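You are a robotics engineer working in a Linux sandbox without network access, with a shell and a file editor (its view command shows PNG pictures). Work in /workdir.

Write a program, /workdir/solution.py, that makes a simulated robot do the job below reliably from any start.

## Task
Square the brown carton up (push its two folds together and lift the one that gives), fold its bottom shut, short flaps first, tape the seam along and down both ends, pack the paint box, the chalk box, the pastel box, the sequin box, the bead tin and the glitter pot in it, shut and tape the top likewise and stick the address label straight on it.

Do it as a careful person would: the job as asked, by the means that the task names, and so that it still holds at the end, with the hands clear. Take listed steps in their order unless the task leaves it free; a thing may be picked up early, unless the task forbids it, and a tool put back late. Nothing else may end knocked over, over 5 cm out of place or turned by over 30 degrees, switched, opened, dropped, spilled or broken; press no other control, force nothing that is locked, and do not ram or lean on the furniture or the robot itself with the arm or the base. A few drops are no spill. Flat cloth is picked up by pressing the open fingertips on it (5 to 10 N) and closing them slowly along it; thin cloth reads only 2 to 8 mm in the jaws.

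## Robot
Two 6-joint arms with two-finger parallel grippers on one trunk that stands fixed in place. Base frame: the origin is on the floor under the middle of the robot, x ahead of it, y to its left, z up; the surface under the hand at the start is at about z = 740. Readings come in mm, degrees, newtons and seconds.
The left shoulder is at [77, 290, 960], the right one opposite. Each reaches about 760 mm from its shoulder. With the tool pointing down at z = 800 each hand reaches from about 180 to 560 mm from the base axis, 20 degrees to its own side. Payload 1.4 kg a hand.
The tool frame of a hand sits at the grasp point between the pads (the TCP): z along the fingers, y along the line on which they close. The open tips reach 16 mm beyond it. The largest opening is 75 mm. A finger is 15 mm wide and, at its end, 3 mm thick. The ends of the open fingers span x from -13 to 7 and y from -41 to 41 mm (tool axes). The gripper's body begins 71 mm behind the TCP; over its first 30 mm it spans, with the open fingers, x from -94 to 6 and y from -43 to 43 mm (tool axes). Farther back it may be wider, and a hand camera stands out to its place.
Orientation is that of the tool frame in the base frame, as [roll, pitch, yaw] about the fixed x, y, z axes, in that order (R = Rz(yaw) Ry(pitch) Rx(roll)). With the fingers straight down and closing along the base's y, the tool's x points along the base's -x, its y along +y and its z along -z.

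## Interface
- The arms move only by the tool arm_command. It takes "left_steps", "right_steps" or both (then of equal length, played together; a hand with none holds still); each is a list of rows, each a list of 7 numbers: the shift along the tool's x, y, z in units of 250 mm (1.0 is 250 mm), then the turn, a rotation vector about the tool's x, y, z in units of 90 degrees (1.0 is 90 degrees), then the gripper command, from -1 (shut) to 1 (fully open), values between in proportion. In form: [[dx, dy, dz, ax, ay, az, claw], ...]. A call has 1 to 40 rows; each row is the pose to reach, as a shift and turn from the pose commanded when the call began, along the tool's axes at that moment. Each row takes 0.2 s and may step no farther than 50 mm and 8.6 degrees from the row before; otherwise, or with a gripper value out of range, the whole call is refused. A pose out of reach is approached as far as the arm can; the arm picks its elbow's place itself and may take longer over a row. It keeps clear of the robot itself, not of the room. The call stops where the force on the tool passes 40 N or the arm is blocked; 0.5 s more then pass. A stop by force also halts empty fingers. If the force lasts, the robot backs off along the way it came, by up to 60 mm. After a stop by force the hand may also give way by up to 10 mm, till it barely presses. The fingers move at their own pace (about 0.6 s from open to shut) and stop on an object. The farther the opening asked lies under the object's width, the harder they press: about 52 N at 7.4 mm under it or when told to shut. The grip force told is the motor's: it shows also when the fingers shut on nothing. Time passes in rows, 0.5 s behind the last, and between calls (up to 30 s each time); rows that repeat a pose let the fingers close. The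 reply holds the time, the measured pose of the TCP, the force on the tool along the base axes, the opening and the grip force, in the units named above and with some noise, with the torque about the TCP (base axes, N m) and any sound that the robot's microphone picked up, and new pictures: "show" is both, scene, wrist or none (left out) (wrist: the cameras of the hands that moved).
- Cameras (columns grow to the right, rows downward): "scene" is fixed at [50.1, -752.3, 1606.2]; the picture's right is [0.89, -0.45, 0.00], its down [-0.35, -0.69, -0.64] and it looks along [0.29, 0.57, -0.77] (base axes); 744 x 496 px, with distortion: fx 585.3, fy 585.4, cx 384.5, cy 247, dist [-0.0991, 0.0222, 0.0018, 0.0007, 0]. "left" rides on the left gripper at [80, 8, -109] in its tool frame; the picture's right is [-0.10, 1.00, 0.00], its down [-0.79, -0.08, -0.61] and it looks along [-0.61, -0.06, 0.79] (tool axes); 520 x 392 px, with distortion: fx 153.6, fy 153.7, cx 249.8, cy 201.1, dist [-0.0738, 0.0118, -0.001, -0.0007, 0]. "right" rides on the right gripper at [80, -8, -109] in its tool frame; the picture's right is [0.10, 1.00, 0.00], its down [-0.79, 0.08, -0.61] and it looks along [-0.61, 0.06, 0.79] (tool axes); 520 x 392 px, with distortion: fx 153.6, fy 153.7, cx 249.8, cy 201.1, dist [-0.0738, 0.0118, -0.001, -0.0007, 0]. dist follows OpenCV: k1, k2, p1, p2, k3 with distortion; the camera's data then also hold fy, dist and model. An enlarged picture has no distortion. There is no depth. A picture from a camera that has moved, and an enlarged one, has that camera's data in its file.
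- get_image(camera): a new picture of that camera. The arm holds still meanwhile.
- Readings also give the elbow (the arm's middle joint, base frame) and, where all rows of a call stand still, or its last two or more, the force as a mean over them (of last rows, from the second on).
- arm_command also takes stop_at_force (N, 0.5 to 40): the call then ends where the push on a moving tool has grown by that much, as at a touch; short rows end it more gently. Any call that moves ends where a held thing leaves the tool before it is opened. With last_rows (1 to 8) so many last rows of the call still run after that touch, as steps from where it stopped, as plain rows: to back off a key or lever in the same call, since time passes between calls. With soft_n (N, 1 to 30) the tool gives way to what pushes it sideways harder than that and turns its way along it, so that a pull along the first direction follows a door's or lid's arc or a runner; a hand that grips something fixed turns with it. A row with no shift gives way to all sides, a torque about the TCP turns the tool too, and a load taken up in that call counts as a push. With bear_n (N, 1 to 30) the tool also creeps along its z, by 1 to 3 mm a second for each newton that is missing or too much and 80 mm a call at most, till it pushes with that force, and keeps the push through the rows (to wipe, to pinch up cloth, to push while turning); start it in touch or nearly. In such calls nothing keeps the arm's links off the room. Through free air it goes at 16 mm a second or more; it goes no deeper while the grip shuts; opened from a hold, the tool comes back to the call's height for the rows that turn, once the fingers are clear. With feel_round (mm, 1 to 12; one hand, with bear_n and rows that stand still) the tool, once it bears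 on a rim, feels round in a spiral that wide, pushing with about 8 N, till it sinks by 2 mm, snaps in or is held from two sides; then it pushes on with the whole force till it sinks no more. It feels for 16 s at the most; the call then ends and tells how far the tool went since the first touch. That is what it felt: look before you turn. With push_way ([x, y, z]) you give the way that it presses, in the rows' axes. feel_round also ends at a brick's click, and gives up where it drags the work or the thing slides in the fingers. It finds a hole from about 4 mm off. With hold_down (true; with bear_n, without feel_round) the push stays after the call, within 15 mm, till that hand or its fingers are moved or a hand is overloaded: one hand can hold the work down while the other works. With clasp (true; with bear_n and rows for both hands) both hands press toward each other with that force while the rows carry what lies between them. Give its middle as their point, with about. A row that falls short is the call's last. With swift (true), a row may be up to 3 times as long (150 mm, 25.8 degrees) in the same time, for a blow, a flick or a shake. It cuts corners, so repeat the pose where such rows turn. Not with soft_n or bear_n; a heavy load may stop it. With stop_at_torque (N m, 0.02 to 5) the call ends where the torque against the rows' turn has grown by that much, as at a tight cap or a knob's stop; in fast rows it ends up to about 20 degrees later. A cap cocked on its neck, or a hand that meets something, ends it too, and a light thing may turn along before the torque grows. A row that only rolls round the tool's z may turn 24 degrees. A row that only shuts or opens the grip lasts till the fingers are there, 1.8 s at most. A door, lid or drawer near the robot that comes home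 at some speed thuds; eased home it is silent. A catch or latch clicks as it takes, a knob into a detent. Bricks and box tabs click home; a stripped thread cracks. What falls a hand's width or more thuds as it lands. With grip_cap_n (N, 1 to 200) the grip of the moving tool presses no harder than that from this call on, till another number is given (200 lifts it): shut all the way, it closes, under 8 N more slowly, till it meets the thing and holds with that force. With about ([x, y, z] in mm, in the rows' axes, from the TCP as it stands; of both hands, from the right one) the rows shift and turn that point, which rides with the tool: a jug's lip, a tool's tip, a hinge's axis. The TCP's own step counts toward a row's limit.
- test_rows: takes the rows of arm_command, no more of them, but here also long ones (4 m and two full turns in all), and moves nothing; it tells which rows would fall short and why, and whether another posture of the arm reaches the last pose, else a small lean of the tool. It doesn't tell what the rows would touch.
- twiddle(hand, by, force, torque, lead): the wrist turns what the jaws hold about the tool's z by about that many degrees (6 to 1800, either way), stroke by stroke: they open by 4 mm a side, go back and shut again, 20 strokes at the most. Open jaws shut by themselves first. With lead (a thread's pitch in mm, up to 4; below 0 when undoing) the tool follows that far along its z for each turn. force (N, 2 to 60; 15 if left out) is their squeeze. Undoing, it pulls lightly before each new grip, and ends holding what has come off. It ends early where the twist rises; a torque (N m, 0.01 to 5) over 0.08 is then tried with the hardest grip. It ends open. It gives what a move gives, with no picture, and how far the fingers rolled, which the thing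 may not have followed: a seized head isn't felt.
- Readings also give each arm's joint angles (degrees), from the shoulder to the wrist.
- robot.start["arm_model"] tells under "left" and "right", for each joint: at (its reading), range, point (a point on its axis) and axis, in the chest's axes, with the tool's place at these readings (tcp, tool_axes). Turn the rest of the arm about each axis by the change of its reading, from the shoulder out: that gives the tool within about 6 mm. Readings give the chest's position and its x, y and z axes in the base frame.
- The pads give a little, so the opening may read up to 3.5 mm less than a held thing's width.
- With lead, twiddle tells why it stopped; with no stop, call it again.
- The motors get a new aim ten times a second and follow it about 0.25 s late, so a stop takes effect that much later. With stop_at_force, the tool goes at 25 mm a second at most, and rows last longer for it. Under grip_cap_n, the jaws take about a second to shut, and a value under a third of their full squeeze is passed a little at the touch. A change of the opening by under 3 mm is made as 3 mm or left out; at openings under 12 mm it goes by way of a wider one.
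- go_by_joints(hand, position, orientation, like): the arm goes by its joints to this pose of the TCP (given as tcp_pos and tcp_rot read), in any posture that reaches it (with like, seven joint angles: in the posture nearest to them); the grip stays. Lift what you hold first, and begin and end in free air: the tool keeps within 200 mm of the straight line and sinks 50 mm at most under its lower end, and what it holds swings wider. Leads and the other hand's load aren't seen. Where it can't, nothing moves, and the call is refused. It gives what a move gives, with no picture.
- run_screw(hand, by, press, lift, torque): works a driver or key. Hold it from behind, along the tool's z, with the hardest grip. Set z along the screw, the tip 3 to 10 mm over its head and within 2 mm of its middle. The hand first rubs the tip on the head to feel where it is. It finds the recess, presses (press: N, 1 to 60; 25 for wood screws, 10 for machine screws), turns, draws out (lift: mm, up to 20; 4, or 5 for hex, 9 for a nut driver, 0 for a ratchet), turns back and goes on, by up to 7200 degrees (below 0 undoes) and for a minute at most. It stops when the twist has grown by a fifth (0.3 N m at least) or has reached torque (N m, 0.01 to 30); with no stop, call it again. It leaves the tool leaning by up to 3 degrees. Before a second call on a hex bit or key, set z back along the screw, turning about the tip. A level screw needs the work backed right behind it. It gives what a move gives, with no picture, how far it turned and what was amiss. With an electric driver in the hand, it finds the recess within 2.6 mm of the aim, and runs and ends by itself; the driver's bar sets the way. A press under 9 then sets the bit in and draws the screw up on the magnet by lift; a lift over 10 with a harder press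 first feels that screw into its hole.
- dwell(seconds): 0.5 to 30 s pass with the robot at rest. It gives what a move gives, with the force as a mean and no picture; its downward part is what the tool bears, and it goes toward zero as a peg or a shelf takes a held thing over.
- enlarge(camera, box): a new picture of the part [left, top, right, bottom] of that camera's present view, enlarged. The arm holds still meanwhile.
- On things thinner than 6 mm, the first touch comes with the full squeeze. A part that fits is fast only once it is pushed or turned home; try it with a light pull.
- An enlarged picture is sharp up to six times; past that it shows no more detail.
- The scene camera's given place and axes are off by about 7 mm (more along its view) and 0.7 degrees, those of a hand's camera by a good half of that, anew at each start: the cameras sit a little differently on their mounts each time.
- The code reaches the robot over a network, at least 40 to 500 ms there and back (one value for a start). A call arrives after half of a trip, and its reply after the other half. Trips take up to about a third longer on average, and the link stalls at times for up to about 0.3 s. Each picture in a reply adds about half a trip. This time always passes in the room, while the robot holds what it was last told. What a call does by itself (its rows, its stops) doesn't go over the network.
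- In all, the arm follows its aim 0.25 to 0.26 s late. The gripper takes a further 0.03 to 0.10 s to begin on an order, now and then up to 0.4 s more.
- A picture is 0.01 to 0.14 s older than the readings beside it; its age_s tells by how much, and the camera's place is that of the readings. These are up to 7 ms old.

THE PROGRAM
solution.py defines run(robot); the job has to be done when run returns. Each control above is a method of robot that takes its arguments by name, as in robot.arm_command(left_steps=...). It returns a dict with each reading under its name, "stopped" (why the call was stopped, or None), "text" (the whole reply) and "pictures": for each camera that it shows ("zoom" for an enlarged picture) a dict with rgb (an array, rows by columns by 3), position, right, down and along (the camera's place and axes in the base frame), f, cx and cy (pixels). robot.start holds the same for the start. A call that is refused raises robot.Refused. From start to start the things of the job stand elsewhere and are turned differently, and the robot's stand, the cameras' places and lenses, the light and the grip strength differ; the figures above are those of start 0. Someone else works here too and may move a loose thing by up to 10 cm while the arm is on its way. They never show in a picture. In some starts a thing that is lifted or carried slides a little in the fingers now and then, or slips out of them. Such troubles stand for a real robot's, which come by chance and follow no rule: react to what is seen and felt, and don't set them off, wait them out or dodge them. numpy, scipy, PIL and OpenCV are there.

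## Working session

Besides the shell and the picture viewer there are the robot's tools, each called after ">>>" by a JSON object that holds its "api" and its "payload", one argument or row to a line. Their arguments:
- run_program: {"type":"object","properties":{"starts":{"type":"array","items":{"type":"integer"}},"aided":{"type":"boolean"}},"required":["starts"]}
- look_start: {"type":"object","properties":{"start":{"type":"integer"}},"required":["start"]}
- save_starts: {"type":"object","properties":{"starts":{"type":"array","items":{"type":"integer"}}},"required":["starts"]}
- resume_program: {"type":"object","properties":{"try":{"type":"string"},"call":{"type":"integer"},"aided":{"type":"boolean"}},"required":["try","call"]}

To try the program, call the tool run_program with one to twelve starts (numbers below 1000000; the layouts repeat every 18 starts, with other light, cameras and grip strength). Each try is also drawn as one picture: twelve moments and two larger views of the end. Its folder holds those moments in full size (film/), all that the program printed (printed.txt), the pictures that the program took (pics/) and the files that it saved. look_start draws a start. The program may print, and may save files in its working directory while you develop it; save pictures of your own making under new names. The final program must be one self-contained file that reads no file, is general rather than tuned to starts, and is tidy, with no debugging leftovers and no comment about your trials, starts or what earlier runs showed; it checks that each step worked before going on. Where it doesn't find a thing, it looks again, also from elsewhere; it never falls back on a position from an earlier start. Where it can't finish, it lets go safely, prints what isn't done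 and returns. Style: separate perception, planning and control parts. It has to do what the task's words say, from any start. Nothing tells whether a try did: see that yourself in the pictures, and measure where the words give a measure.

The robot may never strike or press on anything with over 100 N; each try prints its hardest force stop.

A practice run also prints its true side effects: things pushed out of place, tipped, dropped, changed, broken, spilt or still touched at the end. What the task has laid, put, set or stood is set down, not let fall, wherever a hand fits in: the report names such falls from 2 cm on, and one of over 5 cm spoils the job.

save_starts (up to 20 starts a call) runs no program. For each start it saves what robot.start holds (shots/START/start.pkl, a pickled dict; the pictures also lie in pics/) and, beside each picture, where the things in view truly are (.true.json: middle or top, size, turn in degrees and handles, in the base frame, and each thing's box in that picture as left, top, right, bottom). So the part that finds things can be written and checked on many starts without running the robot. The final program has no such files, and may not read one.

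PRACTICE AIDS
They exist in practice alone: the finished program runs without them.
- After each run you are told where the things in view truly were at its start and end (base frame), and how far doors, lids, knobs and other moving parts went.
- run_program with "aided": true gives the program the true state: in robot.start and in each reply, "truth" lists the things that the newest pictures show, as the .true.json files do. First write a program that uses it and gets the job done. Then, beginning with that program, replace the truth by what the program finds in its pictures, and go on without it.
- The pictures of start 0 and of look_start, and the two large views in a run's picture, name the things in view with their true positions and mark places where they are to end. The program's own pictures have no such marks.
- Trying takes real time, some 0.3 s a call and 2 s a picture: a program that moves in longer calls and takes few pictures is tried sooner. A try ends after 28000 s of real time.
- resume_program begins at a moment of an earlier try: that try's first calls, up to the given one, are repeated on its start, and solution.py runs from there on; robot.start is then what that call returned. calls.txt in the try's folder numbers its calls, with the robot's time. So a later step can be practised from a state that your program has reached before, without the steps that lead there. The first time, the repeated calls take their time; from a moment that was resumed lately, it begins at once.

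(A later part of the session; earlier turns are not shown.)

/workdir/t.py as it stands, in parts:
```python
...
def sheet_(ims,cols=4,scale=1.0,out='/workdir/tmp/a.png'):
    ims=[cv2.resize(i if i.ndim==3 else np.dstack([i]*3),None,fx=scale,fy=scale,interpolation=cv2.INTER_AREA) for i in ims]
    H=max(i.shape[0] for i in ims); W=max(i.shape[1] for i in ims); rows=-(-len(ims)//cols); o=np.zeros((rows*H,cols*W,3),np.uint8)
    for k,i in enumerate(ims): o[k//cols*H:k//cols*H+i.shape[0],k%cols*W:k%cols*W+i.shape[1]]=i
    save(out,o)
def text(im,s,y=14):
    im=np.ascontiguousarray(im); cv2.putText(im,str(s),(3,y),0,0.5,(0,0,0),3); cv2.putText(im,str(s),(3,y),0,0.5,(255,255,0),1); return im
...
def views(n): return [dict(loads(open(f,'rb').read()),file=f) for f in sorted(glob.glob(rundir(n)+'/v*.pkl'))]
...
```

```bash
cd /workdir && sed -n 1,330p m/d_see.py
```

```text
# ==================================================================================================== perception
def camera_pose(picture):
    return pose(picture['position'], aim(picture['along'], picture['right']))


def camera_matrix(picture):
    return np.array([[picture['f'], 0, picture['cx']], [0, picture.get('fy', picture['f']), picture['cy']], [0, 0, 1.0]])


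class Lens:
    """A hand camera's mount and optics, and the tint that white has in it."""

    def __init__(self, picture, tool):
        self.mount, self.matrix = inv(tool) @ camera_pose(picture), camera_matrix(picture)
        self.distortion = np.asarray(picture.get('dist', np.zeros(5)), float)
        self.size, self.white = np.array(np.shape(picture['rgb'])[1::-1], float), np.zeros(2)

    def box_around(self, points):
        """The part of the picture that holds these points of the tool frame."""
        rays = apply_each(inv(self.mount), points)
        rays = np.clip(rays / np.maximum(rays[:, 2:], 1), -2, 2) * (1, 1, 0) + EZ
        pixels = cv2.projectPoints(rays, np.zeros(3), np.zeros(3), self.matrix, self.distortion)[0][:, 0]
        half = self.size / 2 * np.clip((np.ptp(pixels, axis=0) / self.size).max(), 1 / 6, 1)
        middle = np.clip((pixels.min(0) + pixels.max(0)) / 2, half, self.size - half)
        return [int(round(v)) for v in (*(middle - half), *(middle + half))]


class View:
    """An enlarged picture with its camera's true pose. `screens` are balls around the robot's parts that may hide things."""

    def __init__(self, picture, hand, lens, calibration, screens):
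        self.rgb, self.matrix, self.hand = np.asarray(picture['rgb'], np.uint8), camera_matrix(picture), hand
        self.mount, self.white, self.screens = lens.mount, lens.white, screens
        self.q = inverse(hand, camera_pose(picture) @ inv(lens.mount))[0]
        self.sag = Calibration.sag(hand, self.q)
        self.pose = calibration.tool(hand, self.q, self.sag) @ calibration.mounts[hand] @ self.mount

    def project(self, points, camera=None):
        camera = self.pose if camera is None else camera
        local = (points - place_of(camera)) @ camera[:3, :3]
        return local[..., :2] / np.maximum(local[..., 2:], 5) * self.matrix.diagonal()[:2] + self.matrix[:2, 2]

    def on_plane(self, pixels, plane, camera=None):
        """Where the rays of these pixels meet the x-y plane of a frame."""
        camera = self.pose if camera is None else camera
        xy = (np.asarray(pixels, float) - self.matrix[:2, 2]) / self.matrix.diagonal()[:2]
        rays, normal = rotate(camera, vec(xy[..., 0], xy[..., 1], 1)), plane[:3, 2]
        return place_of(camera) + rays * ((place_of(plane) - place_of(camera)) @ normal / (rays @ normal))[..., None]

    def flattened(self, image, plane, low, high, step=1.0):
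        """The image as it lies on the x-y plane of a frame; columns go along x."""
        x, y = np.meshgrid(np.arange(low[0], high[0], step), np.arange(low[1], high[1], step))
        pixels = self.project(apply(plane, vec(x, y, 0))).astype(np.float32)
        return cv2.remap(image, pixels, None, cv2.INTER_LINEAR)

    def paint(self, canvas, solids, value, scale=1.0):
        """Fills the outlines of convex solids, each given by its corners."""
        for corners in solids:
            fill(canvas, self.fixed_point(corners, scale), value)
        return canvas

    def fixed_point(self, points, scale):
        return np.clip(((self.project(points) + 0.5) * scale - 0.5) * 16, -1e5, 1e5).round().astype(np.int32)

    def in_sight(self, hiders=()):
        """1 where neither the robot nor one of these solids stands in the picture, else 0."""
        plate = apply_each(TRUNK_BOXES[0].frame, LATTICE * (TRUNK_BOXES[0].half + 4))
        local = apply_each(inv(self.pose), plate)
        balls = [centre + radius * BALL for centres, radii in self.screens for centre, radius in zip(centres, radii + 2)]
        ahead = [solid for solid in balls + list(hiders) if (apply_each(inv(self.pose), solid)[:, 2] > 5).all()]
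        ahead += [part for part in [plate[local[:, 2] > 0.2 * norm(local)]] if len(part)]
        return self.paint(np.ones(self.rgb.shape[:2], np.float32), ahead, 0)


LATTICE = np.array(list(itertools.product(np.linspace(-1, 1, 13), np.linspace(-1, 1, 35), (-1, 1))))
BALL = unit(np.array([p for p in itertools.product((-1, 0, 1), repeat=3) if any(p)], float))


def fill(canvas, pixels, value):
    cv2.fillConvexPoly(canvas, cv2.convexHull(pixels), value, shift=4)


def blurred(image, sigma):
    return cv2.GaussianBlur(image, (0, 0), sigma)


class Evidence:
    """A picture's say on where a thing is: above 0 in pixels that look like it, below in those that do not."""

    def __init__(self, view, image, hiders=(), scale=0.5):
        self.view, self.scale, seen = view, scale, view.in_sight(hiders)
        self.image, self.seen = (cv2.resize(layer, None, fx=scale, fy=scale, interpolation=cv2.INTER_AREA)
                                 for layer in (image.astype(np.float32) * seen, seen))

    def area(self, solids):
        """The pixels that one shape would cover in a picture without borders."""
        pixels = [self.view.fixed_point(corners[0], 0.25) for corners in solids]
        low = np.concatenate(pixels).min(0)
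        canvas = np.zeros(np.minimum((np.concatenate(pixels).max(0) - low)[::-1] // 16 + 2, 1500), np.uint8)
        for outline in pixels:
            fill(canvas, outline - low, 1)
        return 16.0 * np.count_nonzero(canvas)

    def sums(self, solids, image=None):
        """The evidence within each of a stack of shapes; a shape is a list of convex solids."""
        image = (self.image if image is None else image).ravel()
        pixels = [self.view.fixed_point(corners, self.scale) for corners in solids]
        canvas, sums = np.zeros_like(self.image), []
        for shape in zip(*pixels):
            canvas.fill(0)
            for outline in shape:
                fill(canvas, outline, 1)
            sums.append(canvas.ravel() @ image)
        return np.array(sums) / self.scale ** 2


def covering(evidences, shape):
    """The merit of parameters: the evidence that their shape covers."""
    def merit(tried):
        solids = shape(tried)
        return sum(e.sums(solids) for e in evidences)
    return merit


def likeliest(tried, merits, apart, most):
    """The best of the tried parameters, no two of them with their first two closer than `apart`."""
    chosen = []
    for candidate in tried[np.argsort(-merits)]:
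        if all(norm(candidate[:2] - other[:2]) >= apart for other in chosen):
            chosen.append(candidate)
            if len(chosen) == most:
                break
    return chosen


# ---------------------------------------------------------------------------------- the sheet and the calibration
def brighter_than_around(view, sigma):
    """Stands out at the rim of white paper, whatever is printed on it."""
    paper = cv2.morphologyEx(blurred(view.rgb[..., 2].astype(np.float32), 0.8), cv2.MORPH_CLOSE, np.ones((31, 31) if sigma > 4 else (5, 5)))
    light = np.log(paper + 20)
    return np.clip((light - blurred(light, sigma)) / 0.06, -1, 1)


def find_sheet(view):
    """The sheet's frame as this view has it, and the share of its outline that was seen."""
    levels = [(Evidence(view, brighter_than_around(view, sigma), scale=scale), spread) for sigma, scale, spread in (
        (14, 0.25, (15, 15, 12, 3, 4, 2.5)), (6, 0.5, (6, 5, 5, 2, 2, 1)), (2.5, 1, (1.5, 1, 1, 0.5, 0.5, 0.2)))]

    def plane(p):
        middle = pose(SHEET_HEIGHT / 2 * EY)
        return sheet_plane(p[..., 0], p[..., 1], 0) @ middle @ pose(p[..., 2:3] * EY, from_rotvec(p[..., 3:])) @ inv(middle)

    def shape(p):
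        return [sheet_corners(plane(p))]

    def refined(p):
        for evidence, spread in levels:
            p, _ = search(covering([evidence], shape), p, spread, 11, 96)
        corners = view.project(sheet_corners(plane(p)))
        rim = np.concatenate([np.linspace(corners[k - 1], corners[k], 20) for k in range(4)])
        inward = 2.5 * unit(corners.mean(0) - rim)
        inner, outer = (cv2.remap(evidence.image, (rim + d)[None].astype(np.float32), None, cv2.INTER_LINEAR) for d in (inward, -inward))
        return plane(p), float(np.mean(inner - outer > 0.5))

    places = np.array([(x, y, up, 0, 0, 0) for x in range(440, 800, 25) for y in range(-320, 220, 20) for up in (-30, 0, 30)], float)
    found = []
    for place in likeliest(places, levels[0][0].sums(shape(places)), 35, 8):
        found.append(refined(place))
        if found[-1][1] > 0.9:
            break
    return max(found, key=lambda f: f[1])


class SheetPrint:
    """The print on the sheet, taken from one view, as a target that other views are measured against."""
    PATCH, BORDER = 22, 70

    def __init__(self, view, plane):
        self.low = vec(-SHEET_WIDTH / 2, 0) - self.BORDER
        self.high = vec(SHEET_WIDTH / 2, SHEET_HEIGHT) + self.BORDER
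        self.image, seen = self.flat(view, plane)
        inside = np.zeros(self.image.shape, np.uint8)
        inside[self.BORDER + self.PATCH:-self.BORDER - self.PATCH, self.BORDER + self.PATCH:-self.BORDER - self.PATCH] = 1
        self.spots = cv2.goodFeaturesToTrack(self.image, 70, 0.03, 24, mask=inside & seen, blockSize=25)[:, 0].astype(int)

    def flat(self, view, plane):
        grey = cv2.cvtColor(view.rgb, cv2.COLOR_RGB2GRAY).astype(np.float32)
        image, seen = (view.flattened(layer, plane, self.low, self.high) for layer in (grey, view.in_sight()))
        return blurred(image, 1.5), cv2.erode((seen > 0.99).astype(np.uint8), np.ones((2 * self.PATCH + 1,) * 2))

    def shifts(self, view, plane, reach):
        """For the spots that the view shows: their numbers, and their places on the plane."""
        (image, seen), r, found = self.flat(view, plane), self.PATCH, []
        for k, (x, y) in enumerate(self.spots):
            area = image[y - r - reach:y + r + reach + 1, x - r - reach:x + r + reach + 1]
            match = cv2.matchTemplate(area, self.image[y - r:y + r + 1, x - r:x + r + 1], cv2.TM_CCOEFF_NORMED)
            _, best, _, (i, j) = cv2.minMaxLoc(match)
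            if best > 0.85 and 0 < min(i, j) and max(i, j) < 2 * reach and seen[y + j - reach, x + i - reach]:
                found.append((k, x + i - reach + summit(match[j, i - 1:i + 2]), y + j - reach + summit(match[j - 1:j + 2, i])))
        found = np.reshape(found, (-1, 3))
        return found[:, 0].astype(int), vec(*(found[:, 1:] + self.low).T, 0)

    def sighting(self, view, plane):
        """Points of the sheet with the pixels at which the view shows them, or None."""
        for reach, tolerance in ((self.BORDER - 5, 5.0), (8, 1.5)):
            numbers, places = self.shifts(view, plane, reach)
            if len(numbers) < 10:
                return None
            points, pixels = vec(*(self.spots[numbers] + self.low).T, 0), view.project(apply(plane, places))
            _, agree = cv2.findHomography(points[:, :2], places[:, :2], cv2.RANSAC, tolerance)
            if agree is None or agree.sum() < 10:
                return None
            points, pixels = points[agree[:, 0] > 0], pixels[agree[:, 0] > 0]
            moved = least_squares(lambda p: (view.project(apply(plane @ pose(p[:3], from_rotvec(p[3:])), points)) - pixels).ravel(), np.zeros(6)).x
            plane = plane @ pose(moved[:3], from_rotvec(moved[3:]))
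        return view, points, pixels


def summit(three):
    """Where a parabola through three values peaks, from the middle one."""
    return 0.5 * (three[0] - three[2]) / min(three[0] - 2 * three[1] + three[2], -1e-9)


def calibrate(sightings, plane):
    """The robot's errors and the sheet's frame that explain all sightings best, and the error left, in pixels."""
    sheet_spread = vec(60, 60, 10, 0.15, 0.5)  # x, y, yaw, lean, z
    print_spread = np.full(8, 0.7)  # how far the print's corners may be off
    play = np.tile(vec(0.06, 0.04, 0.04, 0.08, 0.12, 0.15), len(sightings))  # of the joints, from view to view
    spreads = [Calibration.SPREAD, sheet_spread, print_spread, play]
    start = vec(*place_of(plane)[:2], heading(-plane[:3, 2]), SHEET_LEAN, SHEET_FOOT)
    views = [view for view, _, _ in sightings]
    q, sag, hands = (np.array([getattr(view, name) for view in views]) for name in ('q', 'sag', 'hand'))
    mounts = np.array([view.mount for view in views])

    def parts(x):
        errors, sheet, stretch, slips = np.split(x * np.concatenate(spreads), np.cumsum([len(s) for s in spreads[:-1]]))
        return Calibration(errors), sheet_plane(*(start + sheet)), np.pad(stretch.reshape(4, 2), ((0, 0), (0, 1))), slips.reshape(-1, 6)

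    def misses(x):
        calibration, sheet, stretch, slips = parts(x)
        cameras, out = np.zeros(mounts.shape), []
        for hand in HANDS:
            own = hands == hand
            cameras[own] = calibration.tool(hand, q[own], (sag + slips)[own]) @ calibration.mounts[hand] @ mounts[own]
        for (view, points, pixels), camera in zip(sightings, cameras):
            u, v = points[:, :1] / SHEET_WIDTH + 0.5, points[:, 1:2] / SHEET_HEIGHT
            true = points + np.hstack([(1 - u) * (1 - v), u * (1 - v), u * v, (1 - u) * v]) @ stretch
            out.append(view.project(apply_each(sheet, true), camera) - pixels)
        return np.concatenate(out).ravel()

    x = least_squares(lambda x: np.r_[misses(x) / 0.5, x], np.zeros(sum(map(len, spreads))), method='lm', ftol=1e-4).x
    return (*parts(x)[:2], float(np.sqrt(np.mean(misses(x) ** 2))))


def paper_white(sightings):
    """The tint of the sheet's paper in these sightings."""
    paper = []
    for view, _, pixels in sightings:
        inside = np.zeros(view.rgb.shape[:2], np.uint8)
        fill(inside, (16 * pixels).astype(np.int32), 1)
        paper.append(view.rgb[(inside > 0) & (view.rgb.max(-1) < 253)])
    paper = np.concatenate(paper).astype(np.float32)
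    return np.median(tint_of(paper[paper.sum(-1) >= np.percentile(paper.sum(-1), 60)]), 0)


# --------------------------------------------------------------------------------------------------------- colours
CARDBOARD, TAPE_ROLL, RED = (0.185, -0.28), (0.38, -0.76), (0.92, -0.1)


def tint_of(rgb):
    """Red and blue against green, whatever the brightness."""
    logs = np.log(rgb + 8)
    return logs[..., ::2] - logs[..., 1:2]


class Colours:
    """What the pixels of a view look like; each answer runs from -1 (no) to 1 (yes)."""

    def __init__(self, view):
        rgb = blurred(view.rgb.astype(np.float32), 0.8)
        self.tint, self.light = cv2.medianBlur(tint_of(rgb), 3) - view.white.astype(np.float32), rgb.mean(-1)
        self.grey = np.clip((0.11 - norm(self.tint - np.float32((0, 0.02)))) / 0.03, -1, 1)
        greys = self.light[(self.grey > 0) & (self.light > 0.55 * np.median(self.light))]
        self.table_light = np.percentile(greys, 50) if greys.size > 500 else np.median(self.light)

    def like(self, tint, palest=0.4, deepest=3.0, degrees=14):
        x, y = np.float32(tint) / np.dot(tint, tint)
        along, across = self.tint[..., 0] * x + self.tint[..., 1] * y, np.abs(self.tint[..., 1] * x - self.tint[..., 0] * y)
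        margins = [(along - palest) / 0.15, (deepest - along) / 0.15, (np.radians(degrees) * along - across) / 0.05, (self.light - 22) / 6]
        return np.clip(np.minimum.reduce(margins), -1, 1)

    def cardboard(self):
        return self.like(CARDBOARD, 0.55, 2.1, 15)

    def white(self):
        return np.minimum(np.clip((0.3 - norm(self.tint)) / 0.05, -1, 1), np.clip((self.light / self.table_light - 1.25) / 0.08, -1, 1))

    def dark(self):
        return np.minimum(np.clip((0.12 - self.tint[..., 0]) / 0.05, -1, 1), np.clip((0.5 - self.light / self.table_light) / 0.1, -1, 1))

    def table(self):
        return np.minimum.reduce([self.grey, -self.white(), -self.dark()])


def lying(p, height=0.0):
    return level_pose(p[..., 0], p[..., 1], TABLE + height, p[..., 2])


def flat_place(frame):
    return vec(*place_of(frame)[:2], yaw_of(frame))


Found = namedtuple('Found', 'value agreement shown')  # agreement with the pictures, -1 to 1; share of the shape in them


def locate(views, terms, starts, spread, hiders=(), sweeps=(), pull=0.0):
    """The parameters that fit the views best, searched for near the likeliest of `starts`.

    Each term is a function that marks pixels of a view, and one that gives the shape which should cover them.
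    `sweeps` names parameters with all the values to try for them; `pull` holds parameters near those of the first start.
    """
    starts, spread = np.atleast_2d(starts).astype(float), np.asarray(spread, float)
    images = [[marks(view) for view in views] for marks, _ in terms]
    rough, fine = ([[Evidence(view, image, hiders, scale) for view, image in zip(views, some)] for some in images] for scale in (0.25, 0.75))

    def merit_by(evidences):
        merits = [covering(some, shape) for some, (_, shape) in zip(evidences, terms)]
        return lambda tried: sum(merit(tried) for merit in merits) - (pull * np.abs(tried - starts[0])).sum(-1)

    merit = merit_by(rough)
```

```bash
cd /workdir && sed -n 330,521p m/d_see.py; cat t.py | head -80
```

```text
    merit = merit_by(rough)
    best, _ = max((search(merit, start, spread, 9, 96) for start in likeliest(starts, merit(starts), 30, 3)), key=lambda f: f[1])
    for share in (0.6, 0.3) if sweeps else ():
        for index, values in sweeps:
            tried = np.tile(best, (len(values) + 1, 1))
            tried[1:, index] = values
            best = tried[np.argmax(merit(tried))]
        best, _ = search(merit, best, share * spread, 7, 96)
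    best, _ = search(merit_by(fine), best, spread / 5, 8, 64)
    solids = terms[0][1](best[None])
    agreed, shown, whole = np.transpose([(e.sums(solids)[0], e.sums(solids, e.seen)[0], e.area(solids)) for e in fine[0]])
    return Found(best, float(agreed.sum() / max(shown.sum(), 1)), float(np.max(shown / np.maximum(whole, 1))))


def closed(image, view, millimetres):
    """The image with its dark gaps filled, up to about this size at a hand's distance."""
    size = int(millimetres * view.matrix[0, 0] / 300) // 2 * 2 + 3
    return cv2.morphologyEx(image.astype(np.float32), cv2.MORPH_CLOSE, cv2.getStructuringElement(cv2.MORPH_ELLIPSE, (size, size)))


def hulls(mask, view, millimetres):
    """1 within the convex hull of each patch of the mask that is no larger than this on the table, else -1."""
    image = np.full(mask.shape, -1, np.float32)
    for contour in cv2.findContours(mask.astype(np.uint8), cv2.RETR_EXTERNAL, cv2.CHAIN_APPROX_SIMPLE)[0]:
        if np.ptp(view.on_plane(contour[:, 0], pose(TABLE * EZ)), axis=0).max() < millimetres:
            fill(image, 16 * contour, 1)
    return image


def sweep_over(xs, ys, yaws, *rest):
    return np.array(list(itertools.product(xs, ys, yaws, *rest)), float)


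# ---------------------------------------------------------------------------------------------- finding the things
AROUND = range(-100, 101, 25)  # how far from its last place a thing is looked for


def corners_of(boxes):
    return [box.corners() for box in boxes]


def cardboard_in(view):
    return Colours(view).cardboard()


def find_tube(views, guess=None, hiders=()):
    """The carton as it lies. Without a guess it is taken to be flat."""
    terms = [(cardboard_in, lambda p: corners_of(Tube(lying(p), p[..., 3]).boxes()))]
    if guess is None:
        starts, spread = sweep_over(range(200, 580, 35), range(-200, 230, 35), (-24, -8, 8, 24), (2,)), (20, 20, 6, 0.01)
    else:
        starts = np.r_[flat_place(guess.frame), 0] + sweep_over(AROUND, AROUND, (-15, 0, 15), (2, 30, 60, 90, 120))
        spread = (14, 14, 6, 10)
    found = locate(views, terms, starts, spread, hiders)
    return found._replace(value=Tube(lying(found.value), abs(found.value[3])))


def find_carton(views, guess, hiders=()):
    """The standing carton and its upper flaps, near a guess. It can be out of square only while all its flaps are straight."""
    def carton(p):
        return Carton(lying(p), guess.middle, p[..., 3:7], loose * p[..., 7])

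    loose = bool(guess.middle == ON_FLAPS and guess.flaps.max() < 40)
    starts = np.r_[flat_place(guess.frame), guess.flaps, 0] + sweep_over(AROUND, AROUND, (-20, 0, 20), *[(0,)] * 5)
    sweeps = [(7, range(-40, 41, 5))] * loose + [(3 + k, range(-30, 95, 6)) for k in range(4)]
    found = locate(views, [(cardboard_in, lambda p: corners_of(carton(p).boxes()))], starts, (12, 12, 6, 5, 5, 5, 5, 8), hiders, sweeps,
                   vec(0, 0, 0, 10, 10, 10, 10, 4))
    best = carton(found.value)
    return found._replace(value=best._replace(flaps=np.where(np.abs(best.flaps) < 14, 0, best.flaps)))


def find_good(views, good, guess=None, reach=0.0, hiders=()):
    """The frame of one of the goods: anywhere on the table's left, or within reach of a guess."""
    def its_look(view):
        colours = Colours(view)
        own = colours.like(good.tint, 0.35)
        printed = np.maximum(hulls(own > 0, view, 150), closed(np.maximum(own, colours.white()), view, 5))
        return np.maximum(own, np.minimum(printed, 0.6))

    def shape(p):
        return [good.solid(lying(p))]

    def shares(evidences):
        """The mean evidence on each place, and in a ring around it."""
        discs = [[drum(lying(places), good.size[0] / 2 + more, 0, good.size[2])] for more in (0, 25)]
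        marked, seen = (np.diff([sum(e.sums(disc, getattr(e, layer)) for e in evidences) for disc in discs], axis=0, prepend=0)
                        for layer in ('image', 'seen'))
        return marked / (seen + 300)

    def fit(place):
        starts = place + sweep_over((-12, 0, 12), (-12, 0, 12), (0,) if good.round else range(0, 180, 15))
        found = locate(views, [(its_look, shape)], starts, (7, 7, 10), hiders)
        solids = shape(found.value[None])
        coloured = sum(e.sums(solids)[0] for e in own) / max(sum(e.sums(solids, e.seen)[0] for e in own), 1)
        return Found(lying(found.value), min(found.agreement, 4 * coloured), found.shown)

    places = sweep_over(range(150, 800, 15), range(-150, 600, 15), (0,))
    if guess is not None:
        places = flat_place(guess) * (1, 1, 0) + sweep_over(*[np.arange(-reach, reach + 1, 12)] * 2, (0,))
    colours = [Colours(view) for view in views]
    own, table = ([Evidence(view, np.maximum(marks(c), 0), hiders, 0.25) for view, c in zip(views, colours)]
                  for marks in (lambda c: c.like(good.tint, 0.55), Colours.table))
    merits = np.subtract(*shares(own)) * (shares(table)[1] + 0.05)
    fits = [fit(place) for place in likeliest(places, merits, 50, 2 if guess is None else 1)]
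    return max(fits, key=lambda found: found.agreement * min(found.shown, 0.5))


def find_gun(views, guess=None, hiders=()):
    """The frame of the tape gun as it lies: roughly from its roll and its handle, then from its red parts alone."""
    def frame(p):
        return lying(p, GUN_LYING) @ inv(ROLL)

    def red(view):
        return closed(Colours(view).like(RED, 0.45, 2, 25), view, 1)

    def red_parts(p):
        return [drum(frame(p) @ HUB, HUB_RADIUS, 0, 0.1), Box.spanning(frame(p), *HANDLE).corners()]

    def coloured(view):
        return closed(np.maximum(Colours(view).like(TAPE_ROLL, 0.72, 2, 16), red(view)), view, 3)

    def coloured_parts(p):
        return [drum(frame(p) @ ROLL, ROLL_RADIUS, -TAPE_WIDTH / 2, TAPE_WIDTH / 2), red_parts(p)[1]]

    if guess is None:
        starts = sweep_over(range(250, 700, 25), range(-650, -150, 25), range(-45, 120, 15))
    else:
        starts = flat_place(guess @ ROLL) + sweep_over(range(-120, 121, 20), range(-120, 121, 20), range(-45, 46, 15))
    rough = locate(views, [(coloured, coloured_parts), (red, red_parts)], starts, (12, 12, 8), hiders)
    found = locate(views, [(red, red_parts)], rough.value, (5, 5, 3), hiders)
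    return found._replace(value=frame(found.value))


def find_grip(view, tool, guess):
    """Where the tool holds the gun's handle (see gun_grip), from the rim of the roll's red hub; None if that does not show."""
    red = cv2.morphologyEx((Colours(view).like(RED, 0.35, 2, 22) > 0).astype(np.uint8), cv2.MORPH_CLOSE, np.ones((3, 3)))

    def misses(p, rim):
        hub = tool @ inv(gun_grip(guess + (*p[:3], 0))) @ HUB @ pose(p[3] * EY)
        return np.r_[norm(apply(inv(hub), view.on_plane(rim, hub))[:, :2]) - HUB_RADIUS, p / (20, 20, 10, 4)]

    for contour in cv2.findContours(red, cv2.RETR_EXTERNAL, cv2.CHAIN_APPROX_NONE)[0]:
        hull, rim = cv2.convexHull(contour), contour[::4, 0].astype(float)
        rim = rim[[cv2.pointPolygonTest(hull, tuple(point), True) < 1.5 for point in rim]]
        rim = rim[np.all((rim > 2) & (rim < vec(*red.shape[::-1]) - 3), -1)]
        if len(rim) > 40:
            fit = least_squares(misses, np.zeros(4), loss='soft_l1', f_scale=0.3, args=(rim,))
            if np.percentile(np.abs(fit.fun), 70) < 0.6 and np.all(np.abs(fit.x) < (30, 20, 25, 8)):
                return guess + (*fit.x[:3], 0)
    return None


def label_paper(view):
    """Marks what is pale, about the brightest near by and not far from something dark, whatever is printed on it."""
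    colours, near = Colours(view), int(view.matrix[0, 0] / 12) + 3
    light = closed(colours.light, view, 16)
    brightest, darkest = cv2.dilate(light, np.ones((near, near))), cv2.erode(light, np.ones((4 * near, 4 * near)))
    margins = [(light / brightest - 0.78) / 0.06, (light / colours.table_light - 1.05) / 0.1, (light / (darkest + 1) - 2) / 0.3,
               closed((0.3 - norm(colours.tint)) / 0.05, view, 16)]
    return np.clip(np.minimum.reduce(margins), -1, 1)


def find_label(views, guess=None, hiders=()):
    """The frame of the label on its feeder."""
    def frame(p):
        return lying(p, FEEDER_HEIGHT)

    def both(p):
        return [label_corners(frame(p)), feeder_box(frame(p)).corners()]

    if guess is None:
        starts = sweep_over(range(500, 860, 20), range(-650, -180, 20), range(-40, 41, 20))
    else:
        starts = flat_place(guess) * (1, 1, 0) + sweep_over(range(-120, 121, 15), range(-120, 121, 15), range(-45, 46, 15))
    terms = [(label_paper, lambda p: both(p)[:1]),
             (lambda view: 0.6 * np.maximum(Colours(view).dark(), np.minimum(label_paper(view), 0)), both)]
    found = locate(views, terms, starts, (10, 10, 8), hiders)
    return found._replace(value=frame(found.value))


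def find_label_over_carton(views, guess, droop):
    """The frame of the label, flat or drooping by about this angle, with the carton behind it."""
    def paper(view):
        colours = Colours(view)
        pale = np.clip((0.2 - norm(colours.tint)) / 0.05, -1, 1)
        return closed(np.minimum(pale, np.clip((colours.light / np.percentile(colours.light, 90) - 0.6) / 0.1, -1, 1)), view, 14)

    def frame(p):
        return guess @ level_pose(p[..., 0], p[..., 1], 0, p[..., 2])

    found = locate(views, [(paper, lambda p: label_thirds(frame(p), p[..., 3:]))], (0, 0, 0, droop, droop), (8, 8, 5, 0.01 + droop / 3, 0.01 + droop / 3))
    return found._replace(value=frame(found.value))
# dev helpers on top of the real modules
import glob, json, pickle, sys, os, time
for _f in sorted(glob.glob('/workdir/m/[a-z]_*.py')): exec(compile(open(_f).read(),_f,'exec'))
np.set_printoptions(precision=1,suppress=True,linewidth=170)
def save(n,rgb): cv2.imwrite(n,rgb[:,:,::-1] if rgb.ndim==3 else rgb)
def sheet_(ims,cols=4,scale=1.0,out='/workdir/tmp/a.png'):
    ims=[cv2.resize(i if i.ndim==3 else np.dstack([i]*3),None,fx=scale,fy=scale,interpolation=cv2.INTER_AREA) for i in ims]
    H=max(i.shape[0] for i in ims); W=max(i.shape[1] for i in ims); rows=-(-len(ims)//cols); o=np.zeros((rows*H,cols*W,3),np.uint8)
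    for k,i in enumerate(ims): o[k//cols*H:k//cols*H+i.shape[0],k%cols*W:k%cols*W+i.shape[1]]=i
    save(out,o)
def text(im,s,y=14):
    im=np.ascontiguousarray(im); cv2.putText(im,str(s),(3,y),0,0.5,(0,0,0),3); cv2.putText(im,str(s),(3,y),0,0.5,(255,255,0),1); return im
def rundir(n=None): return sorted(glob.glob('/workdir/runs/*'))[-1] if n is None else glob.glob('/workdir/runs/%03d_start%s'%(n if isinstance(n,tuple) else (n,'*')))[0]
import io
def loads(b):
    class U(pickle.Unpickler):
        def persistent_load(self,n): return None if n=='#robot' else globals()[n]
    return U(io.BytesIO(b)).load()
def views(n): return [dict(loads(open(f,'rb').read()),file=f) for f in sorted(glob.glob(rundir(n)+'/v*.pkl'))]
def state(n,k): return loads(pickle.load(open(rundir(n)+'/states.pkl','rb'))[str(k)][1])
def draw(v,solids,im=None,col=(0,255,255)):
    im=np.ascontiguousarray(v.rgb.copy() if im is None else im)
    for c in solids: cv2.polylines(im,[cv2.convexHull(v.fixed_point(np.reshape(c,(-1,3)),1))],True,col,1,cv2.LINE_AA,4)
    return im
def grey(e): return np.dstack([np.clip(e*127+128,0,255).astype(np.uint8)]*3)
```

```bash
cd /workdir && cat dev.py | head -130; ls runs/082_start9 | head -8; ./S 82 9 | cut -c1-170
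```

```text
# ---------------------------------------------------------------- development only
import pickle, io, traceback, base64, zlib, time, os
np.set_printoptions(precision=1, suppress=True, linewidth=170)
_logf = open('dev.txt', 'w')
def say(*a): print(*a, file=_logf, flush=True)
RESUME = None; UNTIL = None; VERBOSE = False; KEEP = True
class _P(pickle.Pickler):
    def persistent_id(self, o):
        if isinstance(o, Rec): return '#robot'
        if isinstance(o, type) and globals().get(o.__name__) is o and o.__module__ == Trouble.__module__: return o.__name__
def dumps(o):
    b = io.BytesIO(); _P(b).dump(o); return b.getvalue()
def loads(b, robot=None):
    u = pickle.Unpickler(io.BytesIO(b))
    class U(pickle.Unpickler):
        def persistent_load(self, n): return robot if n == '#robot' else globals()[n]
    return U(io.BytesIO(b)).load()
class Rec:
    def __init__(self, robot):
        self.robot, self.start, self.Refused = robot, robot.start, robot.Refused
        self.n = RESUME[0] if RESUME else 0; self.truth = {}; self.truth_seen = {}; self.fresh = {}; self.log = []; self.states = {}; self.t = 0; self.views = 0; self.tag = ''
        self.note(robot.start)
    def note(self, r):
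        self.t = r.get('t', self.t)
        if r.get('pictures'):
            self.fresh = {k['name']: k for k in r.get('truth') or []}; self.truth.update(self.fresh); self.truth_seen.update(self.fresh)
    def __getattr__(self, name):
        f = getattr(self.robot, name)
        def g(**kw):
            try: r = f(**kw)
            except self.Refused as e: say('  REFUSED', name, e); raise
            self.n += 1; self.note(r)
            if name not in ('enlarge', 'get_image'):
                extra = [l for l in r['text'].split('\n') if not l.startswith(('stops so far', 't:', 'left_', 'right_', 'chest', 'left joints', 'right joints', 'truth'))]
                if extra and not extra[0].startswith('heard: rip'): say('  !', self.n, name, ' | '.join(extra)[:260])
            self.log.append((self.n, name, kw, {k: v for k, v in r.items() if k not in ('pictures', 'truth')}))
            return r
        return g
_look, _move = Rig.look, Rig.move
def look(self, hand, points):
    v = _look(self, hand, points); R = self.robot; R.views += 1
    if KEEP: open('v%03d.pkl' % R.n, 'wb').write(dumps(dict(view=v, truth=R.fresh, tag=R.tag, calibration=self.calibration.values, t=R.t)))
    return v
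def move(self, paths, **kw):
    s = _move(self, paths, **kw)
    if VERBOSE:
        for h in paths:
            a = self.arms[h]
            say('  mv', self.robot.n, h[0], a.tip.round(), 'err', (a.tip - apply(a.goal, FINGERTIP)).round(), '%.0fd' % gap(a.tool, a.goal)[1], 'F', a.force.round(), 'w', a.wrench[:3].round(), 'o', a.opening)
    return s
Rig.look, Rig.move = look, move
def tcarton(t):
    ab=lambda n:''.join(w[0] for w in n.split()[2:4]); o=''
    a,b=t.get('brown carton left wall'),t.get('brown carton right wall'); k=t.get('brown carton')
    if k: o+="T%s "%k.get("tilt")
    if a and b: a,b=vec(*a['centre']),vec(*b['centre']); o+='mid %s yaw %.1f '%((a+b)/2,heading(a-b)-90)
    return o+' '.join('%s:%.0f'%(ab(n),k['now']) for n,k in sorted(t.items()) if 'carton' in n and 'now' in k and 'back wall' not in n and 'right wall' not in n)
def peek(job,cams=('scene',)):
    t={}
    for c in cams: t.update({k['name']:k for k in job.rig.robot.get_image(camera=c).get('truth') or []})
    say('   PEEK',job.rig.robot.n,tcarton(t)); return t
def snap(job,at,size=400,cam='scene'):
    R=job.rig.robot; p=R.start['pictures'].get('scene') or R.get_image(camera='scene')['pictures']['scene']; l=apply(inv(camera_pose(p)),at); u=l[:2]/l[2]*p['f']+(p['cx'],p['cy']); h=size/2*p['f']/l[2]*vec(1.5,1); u=np.clip(u,h,(744,496)-h)
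    cv2.imwrite('snap%04d.png'%R.n,R.enlarge(camera='scene',box=[int(v) for v in(*(u-h),*(u+h))])['pictures']['zoom']['rgb'][:,:,::-1])
def _wrap(name,report):
    f=getattr(Bench,name)
    def g(self,*a,**k):
        R=self.rig.robot; R.truth_seen={}; r=f(self,*a,**k); say('  SEE',R.n,name[4:],report(self,R.truth_seen,*a)); return r
    setattr(Bench,name,g)
def _d(frame,k,turn=0): return str(np.r_[place_of(frame)[:2]-k['centre'][:2],wrap(yaw_of(frame)-k['yaw']-turn,180)]) if k else '-'
_wrap('see_tube',lambda j,t:'%s %.0f | %s'%(flat_place(j.tube.frame),j.tube.shear,tcarton(t)))
_wrap('see_carton',lambda j,t,*a:'%s %s sk %.0f | %s'%(flat_place(j.carton.frame),j.carton.flaps.round(),j.carton.skew,tcarton(t)))
_wrap('see_gun',lambda j,t:'%s err %s'%(flat_place(j.gun),_d(j.gun@pose((-141.5,50.5,0)),t.get('red tape gun'))))
_wrap('see_label',lambda j,t:'%s err %s'%(flat_place(j.label),_d(j.label,t.get('address label'),90)))
_wrap('see_good',lambda j,t,g:'%s %s err %s'%(g.name,flat_place(j.goods[g]),_d(j.goods[g],t.get(g.name))))
_locate=locate; SCORES=[]
def locate(*a,**k):
    f=_locate(*a,**k)
    if VERBOSE or (f.agreement<0.6 and len(f.value)!=3): say('     fit',f.value.round(),'%.2f %.2f'%f[1:])
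    return f
class FRESH: pass
FRESH = FRESH(); FRESH.packed = []; FRESH.label_laid = False
def checkpoint(job, name, index):
    R = job.rig.robot; R.states[name] = (R.n, dumps((job, index, R.truth))); pickle.dump(R.states, open('states.pkl', 'wb'))
def run(robot):
    robot = Rec(robot); first = k = 0; t0 = time.time()
    if RESUME: job, first, robot.truth = loads(zlib.decompress(base64.b64decode(RESUME[1])), robot)
    else: job = Job(robot)
    for _a in job.arms.values(): vars(_a).setdefault('taken_at', None)
    for _k, _v in vars(Job.__new__(Job) if 0 else FRESH).items(): vars(job).setdefault(_k, _v)
    try:
        steps = job.steps()
        for k in range(first, len(steps)):
            checkpoint(job, str(k), k); robot.tag = str(k)
            if UNTIL is not None and k >= UNTIL: break
            say('== %d %s  call %d t %.0f real %.0f' % (k, steps[k][0], robot.n, robot.t, time.time() - t0))
            if not job.attempt(*steps[k]): checkpoint(job, 'e', k); return
        else: checkpoint(job, str(len(steps)), len(steps))
        if 'experiment' in globals(): experiment(job); checkpoint(job, 'x', k)
    except Exception: say(traceback.format_exc()); print('EXC', traceback.format_exc()[-300:]); checkpoint(job, 'e', k)
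    finally:
        say('== end call %d t %.0f real %.0f views %d' % (robot.n, robot.t, time.time() - t0, robot.views)); pickle.dump(robot.log, open('log.pkl', 'wb'))
def folds(job):
    t={}
    for c in ('right','left'): t.update({k['name']:k for k in job.rig.robot.get_image(camera=c).get('truth') or []})
    o=[]
    for h,n in (('right','brown carton right wall'),('left','brown carton left wall')):
        k=t.get(n)
        if k: p=vec(*k['pivot']); p=2*vec(*k['centre'])-p if h=='right' else p; o.append('%s %s s=%.1f'%(h[0],apply(inv(job.arms[h].tool),p).round(),k['now']))
    say('    FOLDS',*o)
WATCH = None; SNAP = 0
_hmove = Hands.move
def hmove(self, paths, **k):
    try: _hmove(self, paths, **k)
    finally:
        R = self.rig.robot
        if WATCH and WATCH[0] <= R.n <= WATCH[1]:
            t = {}
            for c in ('right', 'left', 'scene'):
                t.update({k['name']: k for k in R.get_image(camera=c).get('truth') or []})
                if 'brown carton left wall' in t and 'brown carton right wall' in t: break
            say('     W', R.n, tcarton(t))
            if SNAP: snap(self, np.mean([a.tip for a in self.arms.values() if a.hand in paths], 0), SNAP)
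Hands.move = hmove
calls.txt
dev.txt
film
film.png
log.pkl
pics
printed.txt
solution.py
#### runs/082_start9
==0 0; ==1 38; ==2 54; ==3 101; ==4 116; ==5 166; ==6 214; ==7 318; ==8 346; ==9 364; 
  TROUBLE 374 the left hand does not hold what it should 5 [<lambda>:2020, pack:2414, take:2444, check_grip:1811]
==10 396; ==11 414; ==12 450; ==13 468; ==14 486; ==15 517; ==16 568; ==17 657; ==18 674; 
  TROUBLE 788 the carton could not be slid into place 3 [stick_label:2462, drag_to:2225]
  TROUBLE 889 the carton was not found 5 [stick_label:2464, g:2588, see_carton:1941, see:1928]
  TROUBLE 909 the carton was not found 5 [stick_label:2464, g:2588, see_carton:1941, see:1928]
  TROUBLE 929 the carton was not found 5 [stick_label:2464, g:2588, see_carton:1941, see:1928]
== end call 933 views 178; 
```

```bash
cd /workdir && cat m/e_plan.py | sed -n 1,191p
```

```text
# ====================================================================================================== planning
class Path(namedtuple('Path', 'poses wrenches')):
    """Tool poses, each with the force and torque (N m, about the TCP) that the tool is to exert there."""

    @classmethod
    def through(cls, poses, force=(0, 0, 0), at=FINGERTIP):
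        poses = np.reshape(poses, (-1, 4, 4))
        force = np.broadcast_to(np.asarray(force, float), (len(poses), 3))
        return cls(poses, np.hstack([force, np.cross(rotate(poses, at), force) / 1000]))

    def then(self, other):
        return Path(np.concatenate([self.poses, other.poses]), np.concatenate([self.wrenches, other.wrenches]))

    def part(self, first, last=None):
        return Path(self.poses[first:last], self.wrenches[first:last])

    def divided(self, counts):
        """The same path with each leg cut into so many steps."""
        legs = [(k, np.arange(1, n + 1) / n) for k, n in enumerate(counts)]
        poses = [between(*self.poses[k:k + 2], share) for k, share in legs]
        wrenches = [self.wrenches[k] + np.outer(share, self.wrenches[k + 1] - self.wrenches[k]) for k, share in legs]
        return self.part(0, 1).then(Path(np.concatenate(poses), np.concatenate(wrenches)))


Load = namedtuple('Load', 'balls centre weight width')  # what a hand holds, in its tool frame
NO_LOAD = Load(np.zeros((0, 4)), np.zeros(3), 0.0, 0.0)


class Gauge:
    """Measures how far an arm stays from the things, from the robot and from the other arm, less an allowance."""

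    def __init__(self, hand, carried, boxes, other, touching):
        self.hand, self.carried, self.boxes, self.other = hand, carried, boxes, other
        self.first = TIP_BALLS if touching else 0

    def __call__(self, q):
        centres, radii = arm_balls(self.hand, q, self.carried)
        near = centres[..., self.first:, :]
        padded = radii[self.first:] + np.minimum(0.04 * norm(near - centres[..., :1, :]), 12)
        low, high = near.reshape(-1, 3).min(0), near.reshape(-1, 3).max(0)
        free = near[..., 2] - TABLE
        for box in self.boxes:
            corners = box.corners().reshape(-1, 3)
            if np.all(corners.min(0) < high + 80) and np.all(corners.max(0) > low - 80):
                free = np.minimum(free, box.distance(near))
        for box in TRUNK_BOXES:
            free[..., :-UPPER_ARM_BALLS] = np.minimum(free[..., :-UPPER_ARM_BALLS], box.distance(near[..., :-UPPER_ARM_BALLS, :]) - 12)
        free = (free - padded).min(-1)
        n, m = len(self.carried), FOREARM_BALLS + UPPER_ARM_BALLS - 2
        own = self.apart((centres[..., :n, :], radii[:n]), (centres[..., -m:, :], radii[-m:]))
        free = np.minimum(free, own - 8)
        return free if self.other is None else np.minimum(free, self.from_other(q))

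    def from_other(self, q):
        return self.apart(arm_balls(self.hand, q, self.carried), self.other) - 20

    @staticmethod
    def apart(some, others):
        (a, ra), (b, rb) = some, others
        squares = (a * a).sum(-1)[..., :, None] + (b * b).sum(-1)[..., None, :] - 2 * a @ np.swapaxes(b, -1, -2)
        return (np.sqrt(np.maximum(squares, 0)) - ra[:, None] - rb).min((-1, -2))


class Planner:
    """Finds tool poses, and ways between them, that the arms reach without touching anything."""
    ROOM = 4.0  # degrees to be left to the joints' ends

    def __init__(self, arms):
        self.arms, self.obstacles = arms, {}

    def boxes(self, without):
        return [box for name, some in self.obstacles.items() if name not in without for box in some]

    def gauge(self, hand, opening=None, touching=False, without=(), boxes=(), other=True):
        """`other`: the other arm as it stands (True), not at all (None), or at all of given tool poses."""
        arm, second = self.arms[hand], self.arms[OTHER[hand]]
        if other is not None:
            poses = second.goal[None] if other is True else other
            centres, radii = arm_balls(second.hand, inverse(second.hand, poses)[0], second.balls())
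            other = centres.reshape(-1, 3), np.tile(radii, len(poses))
        return Gauge(hand, arm.balls(opening, loaded=not touching), list(boxes) + self.boxes(without), other, touching)

    def choose(self, gauge, build, centre, spread, cost=None, rounds=5):
        """The parameters near `centre` whose poses, build(parameters)[:, waypoint], are easiest; and the margin left."""
        centre, spread = np.asarray(centre, float), np.asarray(spread, float)

        def margins(tried):
            poses = build(tried)
            q, room = inverse(gauge.hand, poses)
            return room.min(-1) - self.ROOM, gauge(q).min(-1), poses

        def merit(tried):
            room, free, poses = margins(tried)
            ease = sum(4 * np.minimum(m, 0) + 6 * np.tanh(np.maximum(m, 0) / 8) for m in (room, free))
            return ease - (((tried - centre) / spread) ** 2).sum(-1) - (cost(poses) if cost else 0)

        best, _ = search(merit, centre, spread, rounds)
        return best, min(float(m[0]) for m in margins(best[None])[:2])

    def solve(self, gauge, build, centre, spread, what, cost=None, least=-3.0):
        """The easiest parameters and their poses; raises Trouble if even they leave too little room."""
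        for widen in (1, 2):
            best, margin = self.choose(gauge, build, centre, widen * np.asarray(spread, float), cost, 3 + widen * len(centre) // 2)
            if margin >= least:
                return best, build(best[None])[0]
        raise Trouble(f'the {gauge.hand} arm has no room to {what}')

    def viewpoint(self, hand, points, sight, spread=(20, 10, 40, 50), gauge=None):
        """A tool pose from which the camera sees these points; `sight` is heading, downward pitch, distance and roll."""
        gauge = gauge or self.gauge(hand)
        middle = (points.min(0) + points.max(0)) / 2

        def build(p):
            axes = tool_axes(p[:, [0, 1, 3]])
            return pose(middle - p[:, 2:3] * axes[..., 2], axes @ rot(EY, p[:, 4]))[:, None] @ pose(-eye_of(hand))

        def hidden(poses):
            T = poses[:, 0]
            rays = apply_each(inv(T), points) - eye_of(hand)
            outside = (np.abs(heading(rays[..., [2, 0]]) + 38) > 49) | (np.abs(heading(rays[..., [2, 1]])) > 50)
            blocked = covered(rays, gauge.carried[:-CAMERA_BALLS, :3] - eye_of(hand), gauge.carried[:-CAMERA_BALLS, 3])
            sight_lines = points + np.linspace(0.1, 0.7, 7)[:, None, None, None] * (apply(T, eye_of(hand))[:, None] - points)
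            blocked |= (TRUNK_BOXES[0].distance(sight_lines.reshape(-1, 3)).reshape(sight_lines.shape[:3]) < 5).any(0)
            if gauge.other is not None:
                blocked |= covered(rays, apply_each(inv(T), gauge.other[0]) - eye_of(hand), gauge.other[1])
            return 30 * (outside | blocked).mean(-1)

        best, margin = self.choose(gauge, build, (*sight, 8), (*spread, 10), hidden)
        if margin < -2:
            raise Trouble('no place to look from')
        return build(best[None])[0, 0]

    def route(self, hand, goal, gauge=None):
        """Tool poses that lead from where the hand is to `goal`, straight in the joints or by way of two postures; or None."""
        gauge = gauge or self.gauge(hand)
        ends = np.stack([self.arms[hand].goal, goal])
        q_ends, rooms = inverse(hand, ends)
        free_ends, random = gauge(q_ends), np.random.default_rng(1)
        share = np.linspace(0, 1, 11)[1:, None]
        for attempt in range(10):
            if attempt == 0:
                vias = between_postures(q_ends, vec(1, 2)[None] / 3)
            else:
                back = ends @ pose(-EZ * random.uniform(0, 30 * attempt, (50, 2, 1)))
                moved = shifted(back, random.normal(0, 12 * attempt, (50, 2, 3)) + EZ * random.uniform(0, 60 + 30 * attempt, (50, 2, 1)))
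                vias = inverse(hand, moved)[0]
                vias += (vias[:, ::-1] - vias) * random.uniform(0, 0.6, (50, 2, 6)) * (random.random((50, 2, 1)) < 0.5)
                vias = np.clip(vias, JOINT_RANGE[:, 0] + 8, JOINT_RANGE[:, 1] - 8)
            stops = np.concatenate([np.broadcast_to(q_ends[0], vias[:, :1].shape), vias, np.broadcast_to(q_ends[1], vias[:, :1].shape)], 1)
            q = (stops[:, :-1, None] + share * np.diff(stops, axis=1)[:, :, None]).reshape(len(stops), -1, 6)
            distances, angles = gap(forward(hand, q)[..., None, :, :], ends)
            wanted = 32 - 2 * attempt
            needed = np.minimum(wanted, (free_ends - 1.5 + wanted / 130 * (distances + angles)).min(-1))
            good = np.all((gauge(q) >= needed) & (joint_room(q) >= min(self.ROOM, *rooms) - 1), -1)
            if good.any():
                lengths = np.abs(np.diff(stops, axis=1) * (2, 2, 2, 1, 1, 0.5)).max(-1).sum(-1)
                return forward(hand, paced(hand, stops[np.argmin(np.where(good, lengths, np.inf))]))
        return None

    def way_out(self, hand):
        """The freest of some short straight ways from where the hand is."""
        tool = self.arms[hand].tool
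        level = vec(cos(np.arange(0, 360, 60)), sin(np.arange(0, 360, 60)), 0)
        directions = unit(np.vstack([EZ, -tool[:3, 2], EZ - tool[:3, 2], level + EZ, level + 0.2 * EZ]))
        ways = shifted(tool, directions[:, None] * vec(15, 35, 70)[:, None])
        q, room = inverse(hand, ways)
        free = np.minimum(self.gauge(hand)(q), 25) + 3 * np.minimum(room, 0)
        return ways[np.argmax(free.sum(-1) + 10 * directions[:, 2])]


def covered(rays, centres, radii):
    """Which of the rays from the origin meet a ball before their end."""
    along = unit(rays) @ np.swapaxes(centres, -1, -2)
    inside = (centres * centres).sum(-1)[..., None, :] - along ** 2 < radii ** 2
    return np.any(inside & (along > 0) & (along < norm(rays)[..., None]), -1)


def between_postures(q, share):
    return q[0] + share[..., None] * (q[1] - q[0])


def paced(hand, stops, step=32.0, turn=6.5):
    """Postures along the straight lines between these, a row apart."""
    q = np.concatenate([between_postures(stops[k:k + 2], np.linspace(0, 1, 30)) for k in range(len(stops) - 1)])
    poses = forward(hand, q)
    distances, angles = gap(poses[:-1], poses[1:])
    rows = np.r_[0, np.cumsum(np.maximum(distances / step, angles / turn) + 1e-6)]
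    marks = np.linspace(0, rows[-1], int(rows[-1]) + 2)[1:]
    return np.stack([np.interp(marks, rows, joint) for joint in q.T], -1)
```

```bash
cd /workdir && ./py - <<'E'
from t import *
vs=views((82,9))
sel=[v for v in vs if 300<=int(v['file'][-7:-4])<=330 or 645<=int(v['file'][-7:-4])<=665 or 840<int(v['file'][-7:-4])<895]
print([(v['file'][-7:-4],v['view'].hand) for v in sel])
sheet_([text(v['view'].rgb.copy(),v['file'][-7:-4]+v['view'].hand) for v in sel][:20],5,0.62)
E
```

```text
[('307', 'right'), ('314', 'left'), ('316', 'left'), ('318', 'right'), ('320', 'left'), ('322', 'right'), ('646', 'right'), ('653', 'left'), ('655', 'left'), ('657', 'right'), ('659', 'right'), ('661', 'right'), ('852', 'left'), ('854', 'right'), ('856', 'right'), ('863', 'left'), ('875', 'left'), ('877', 'right'), ('879', 'left'), ('881', 'right'), ('883', 'left'), ('885', 'right'), ('887', 'left'), ('889', 'right')]
```

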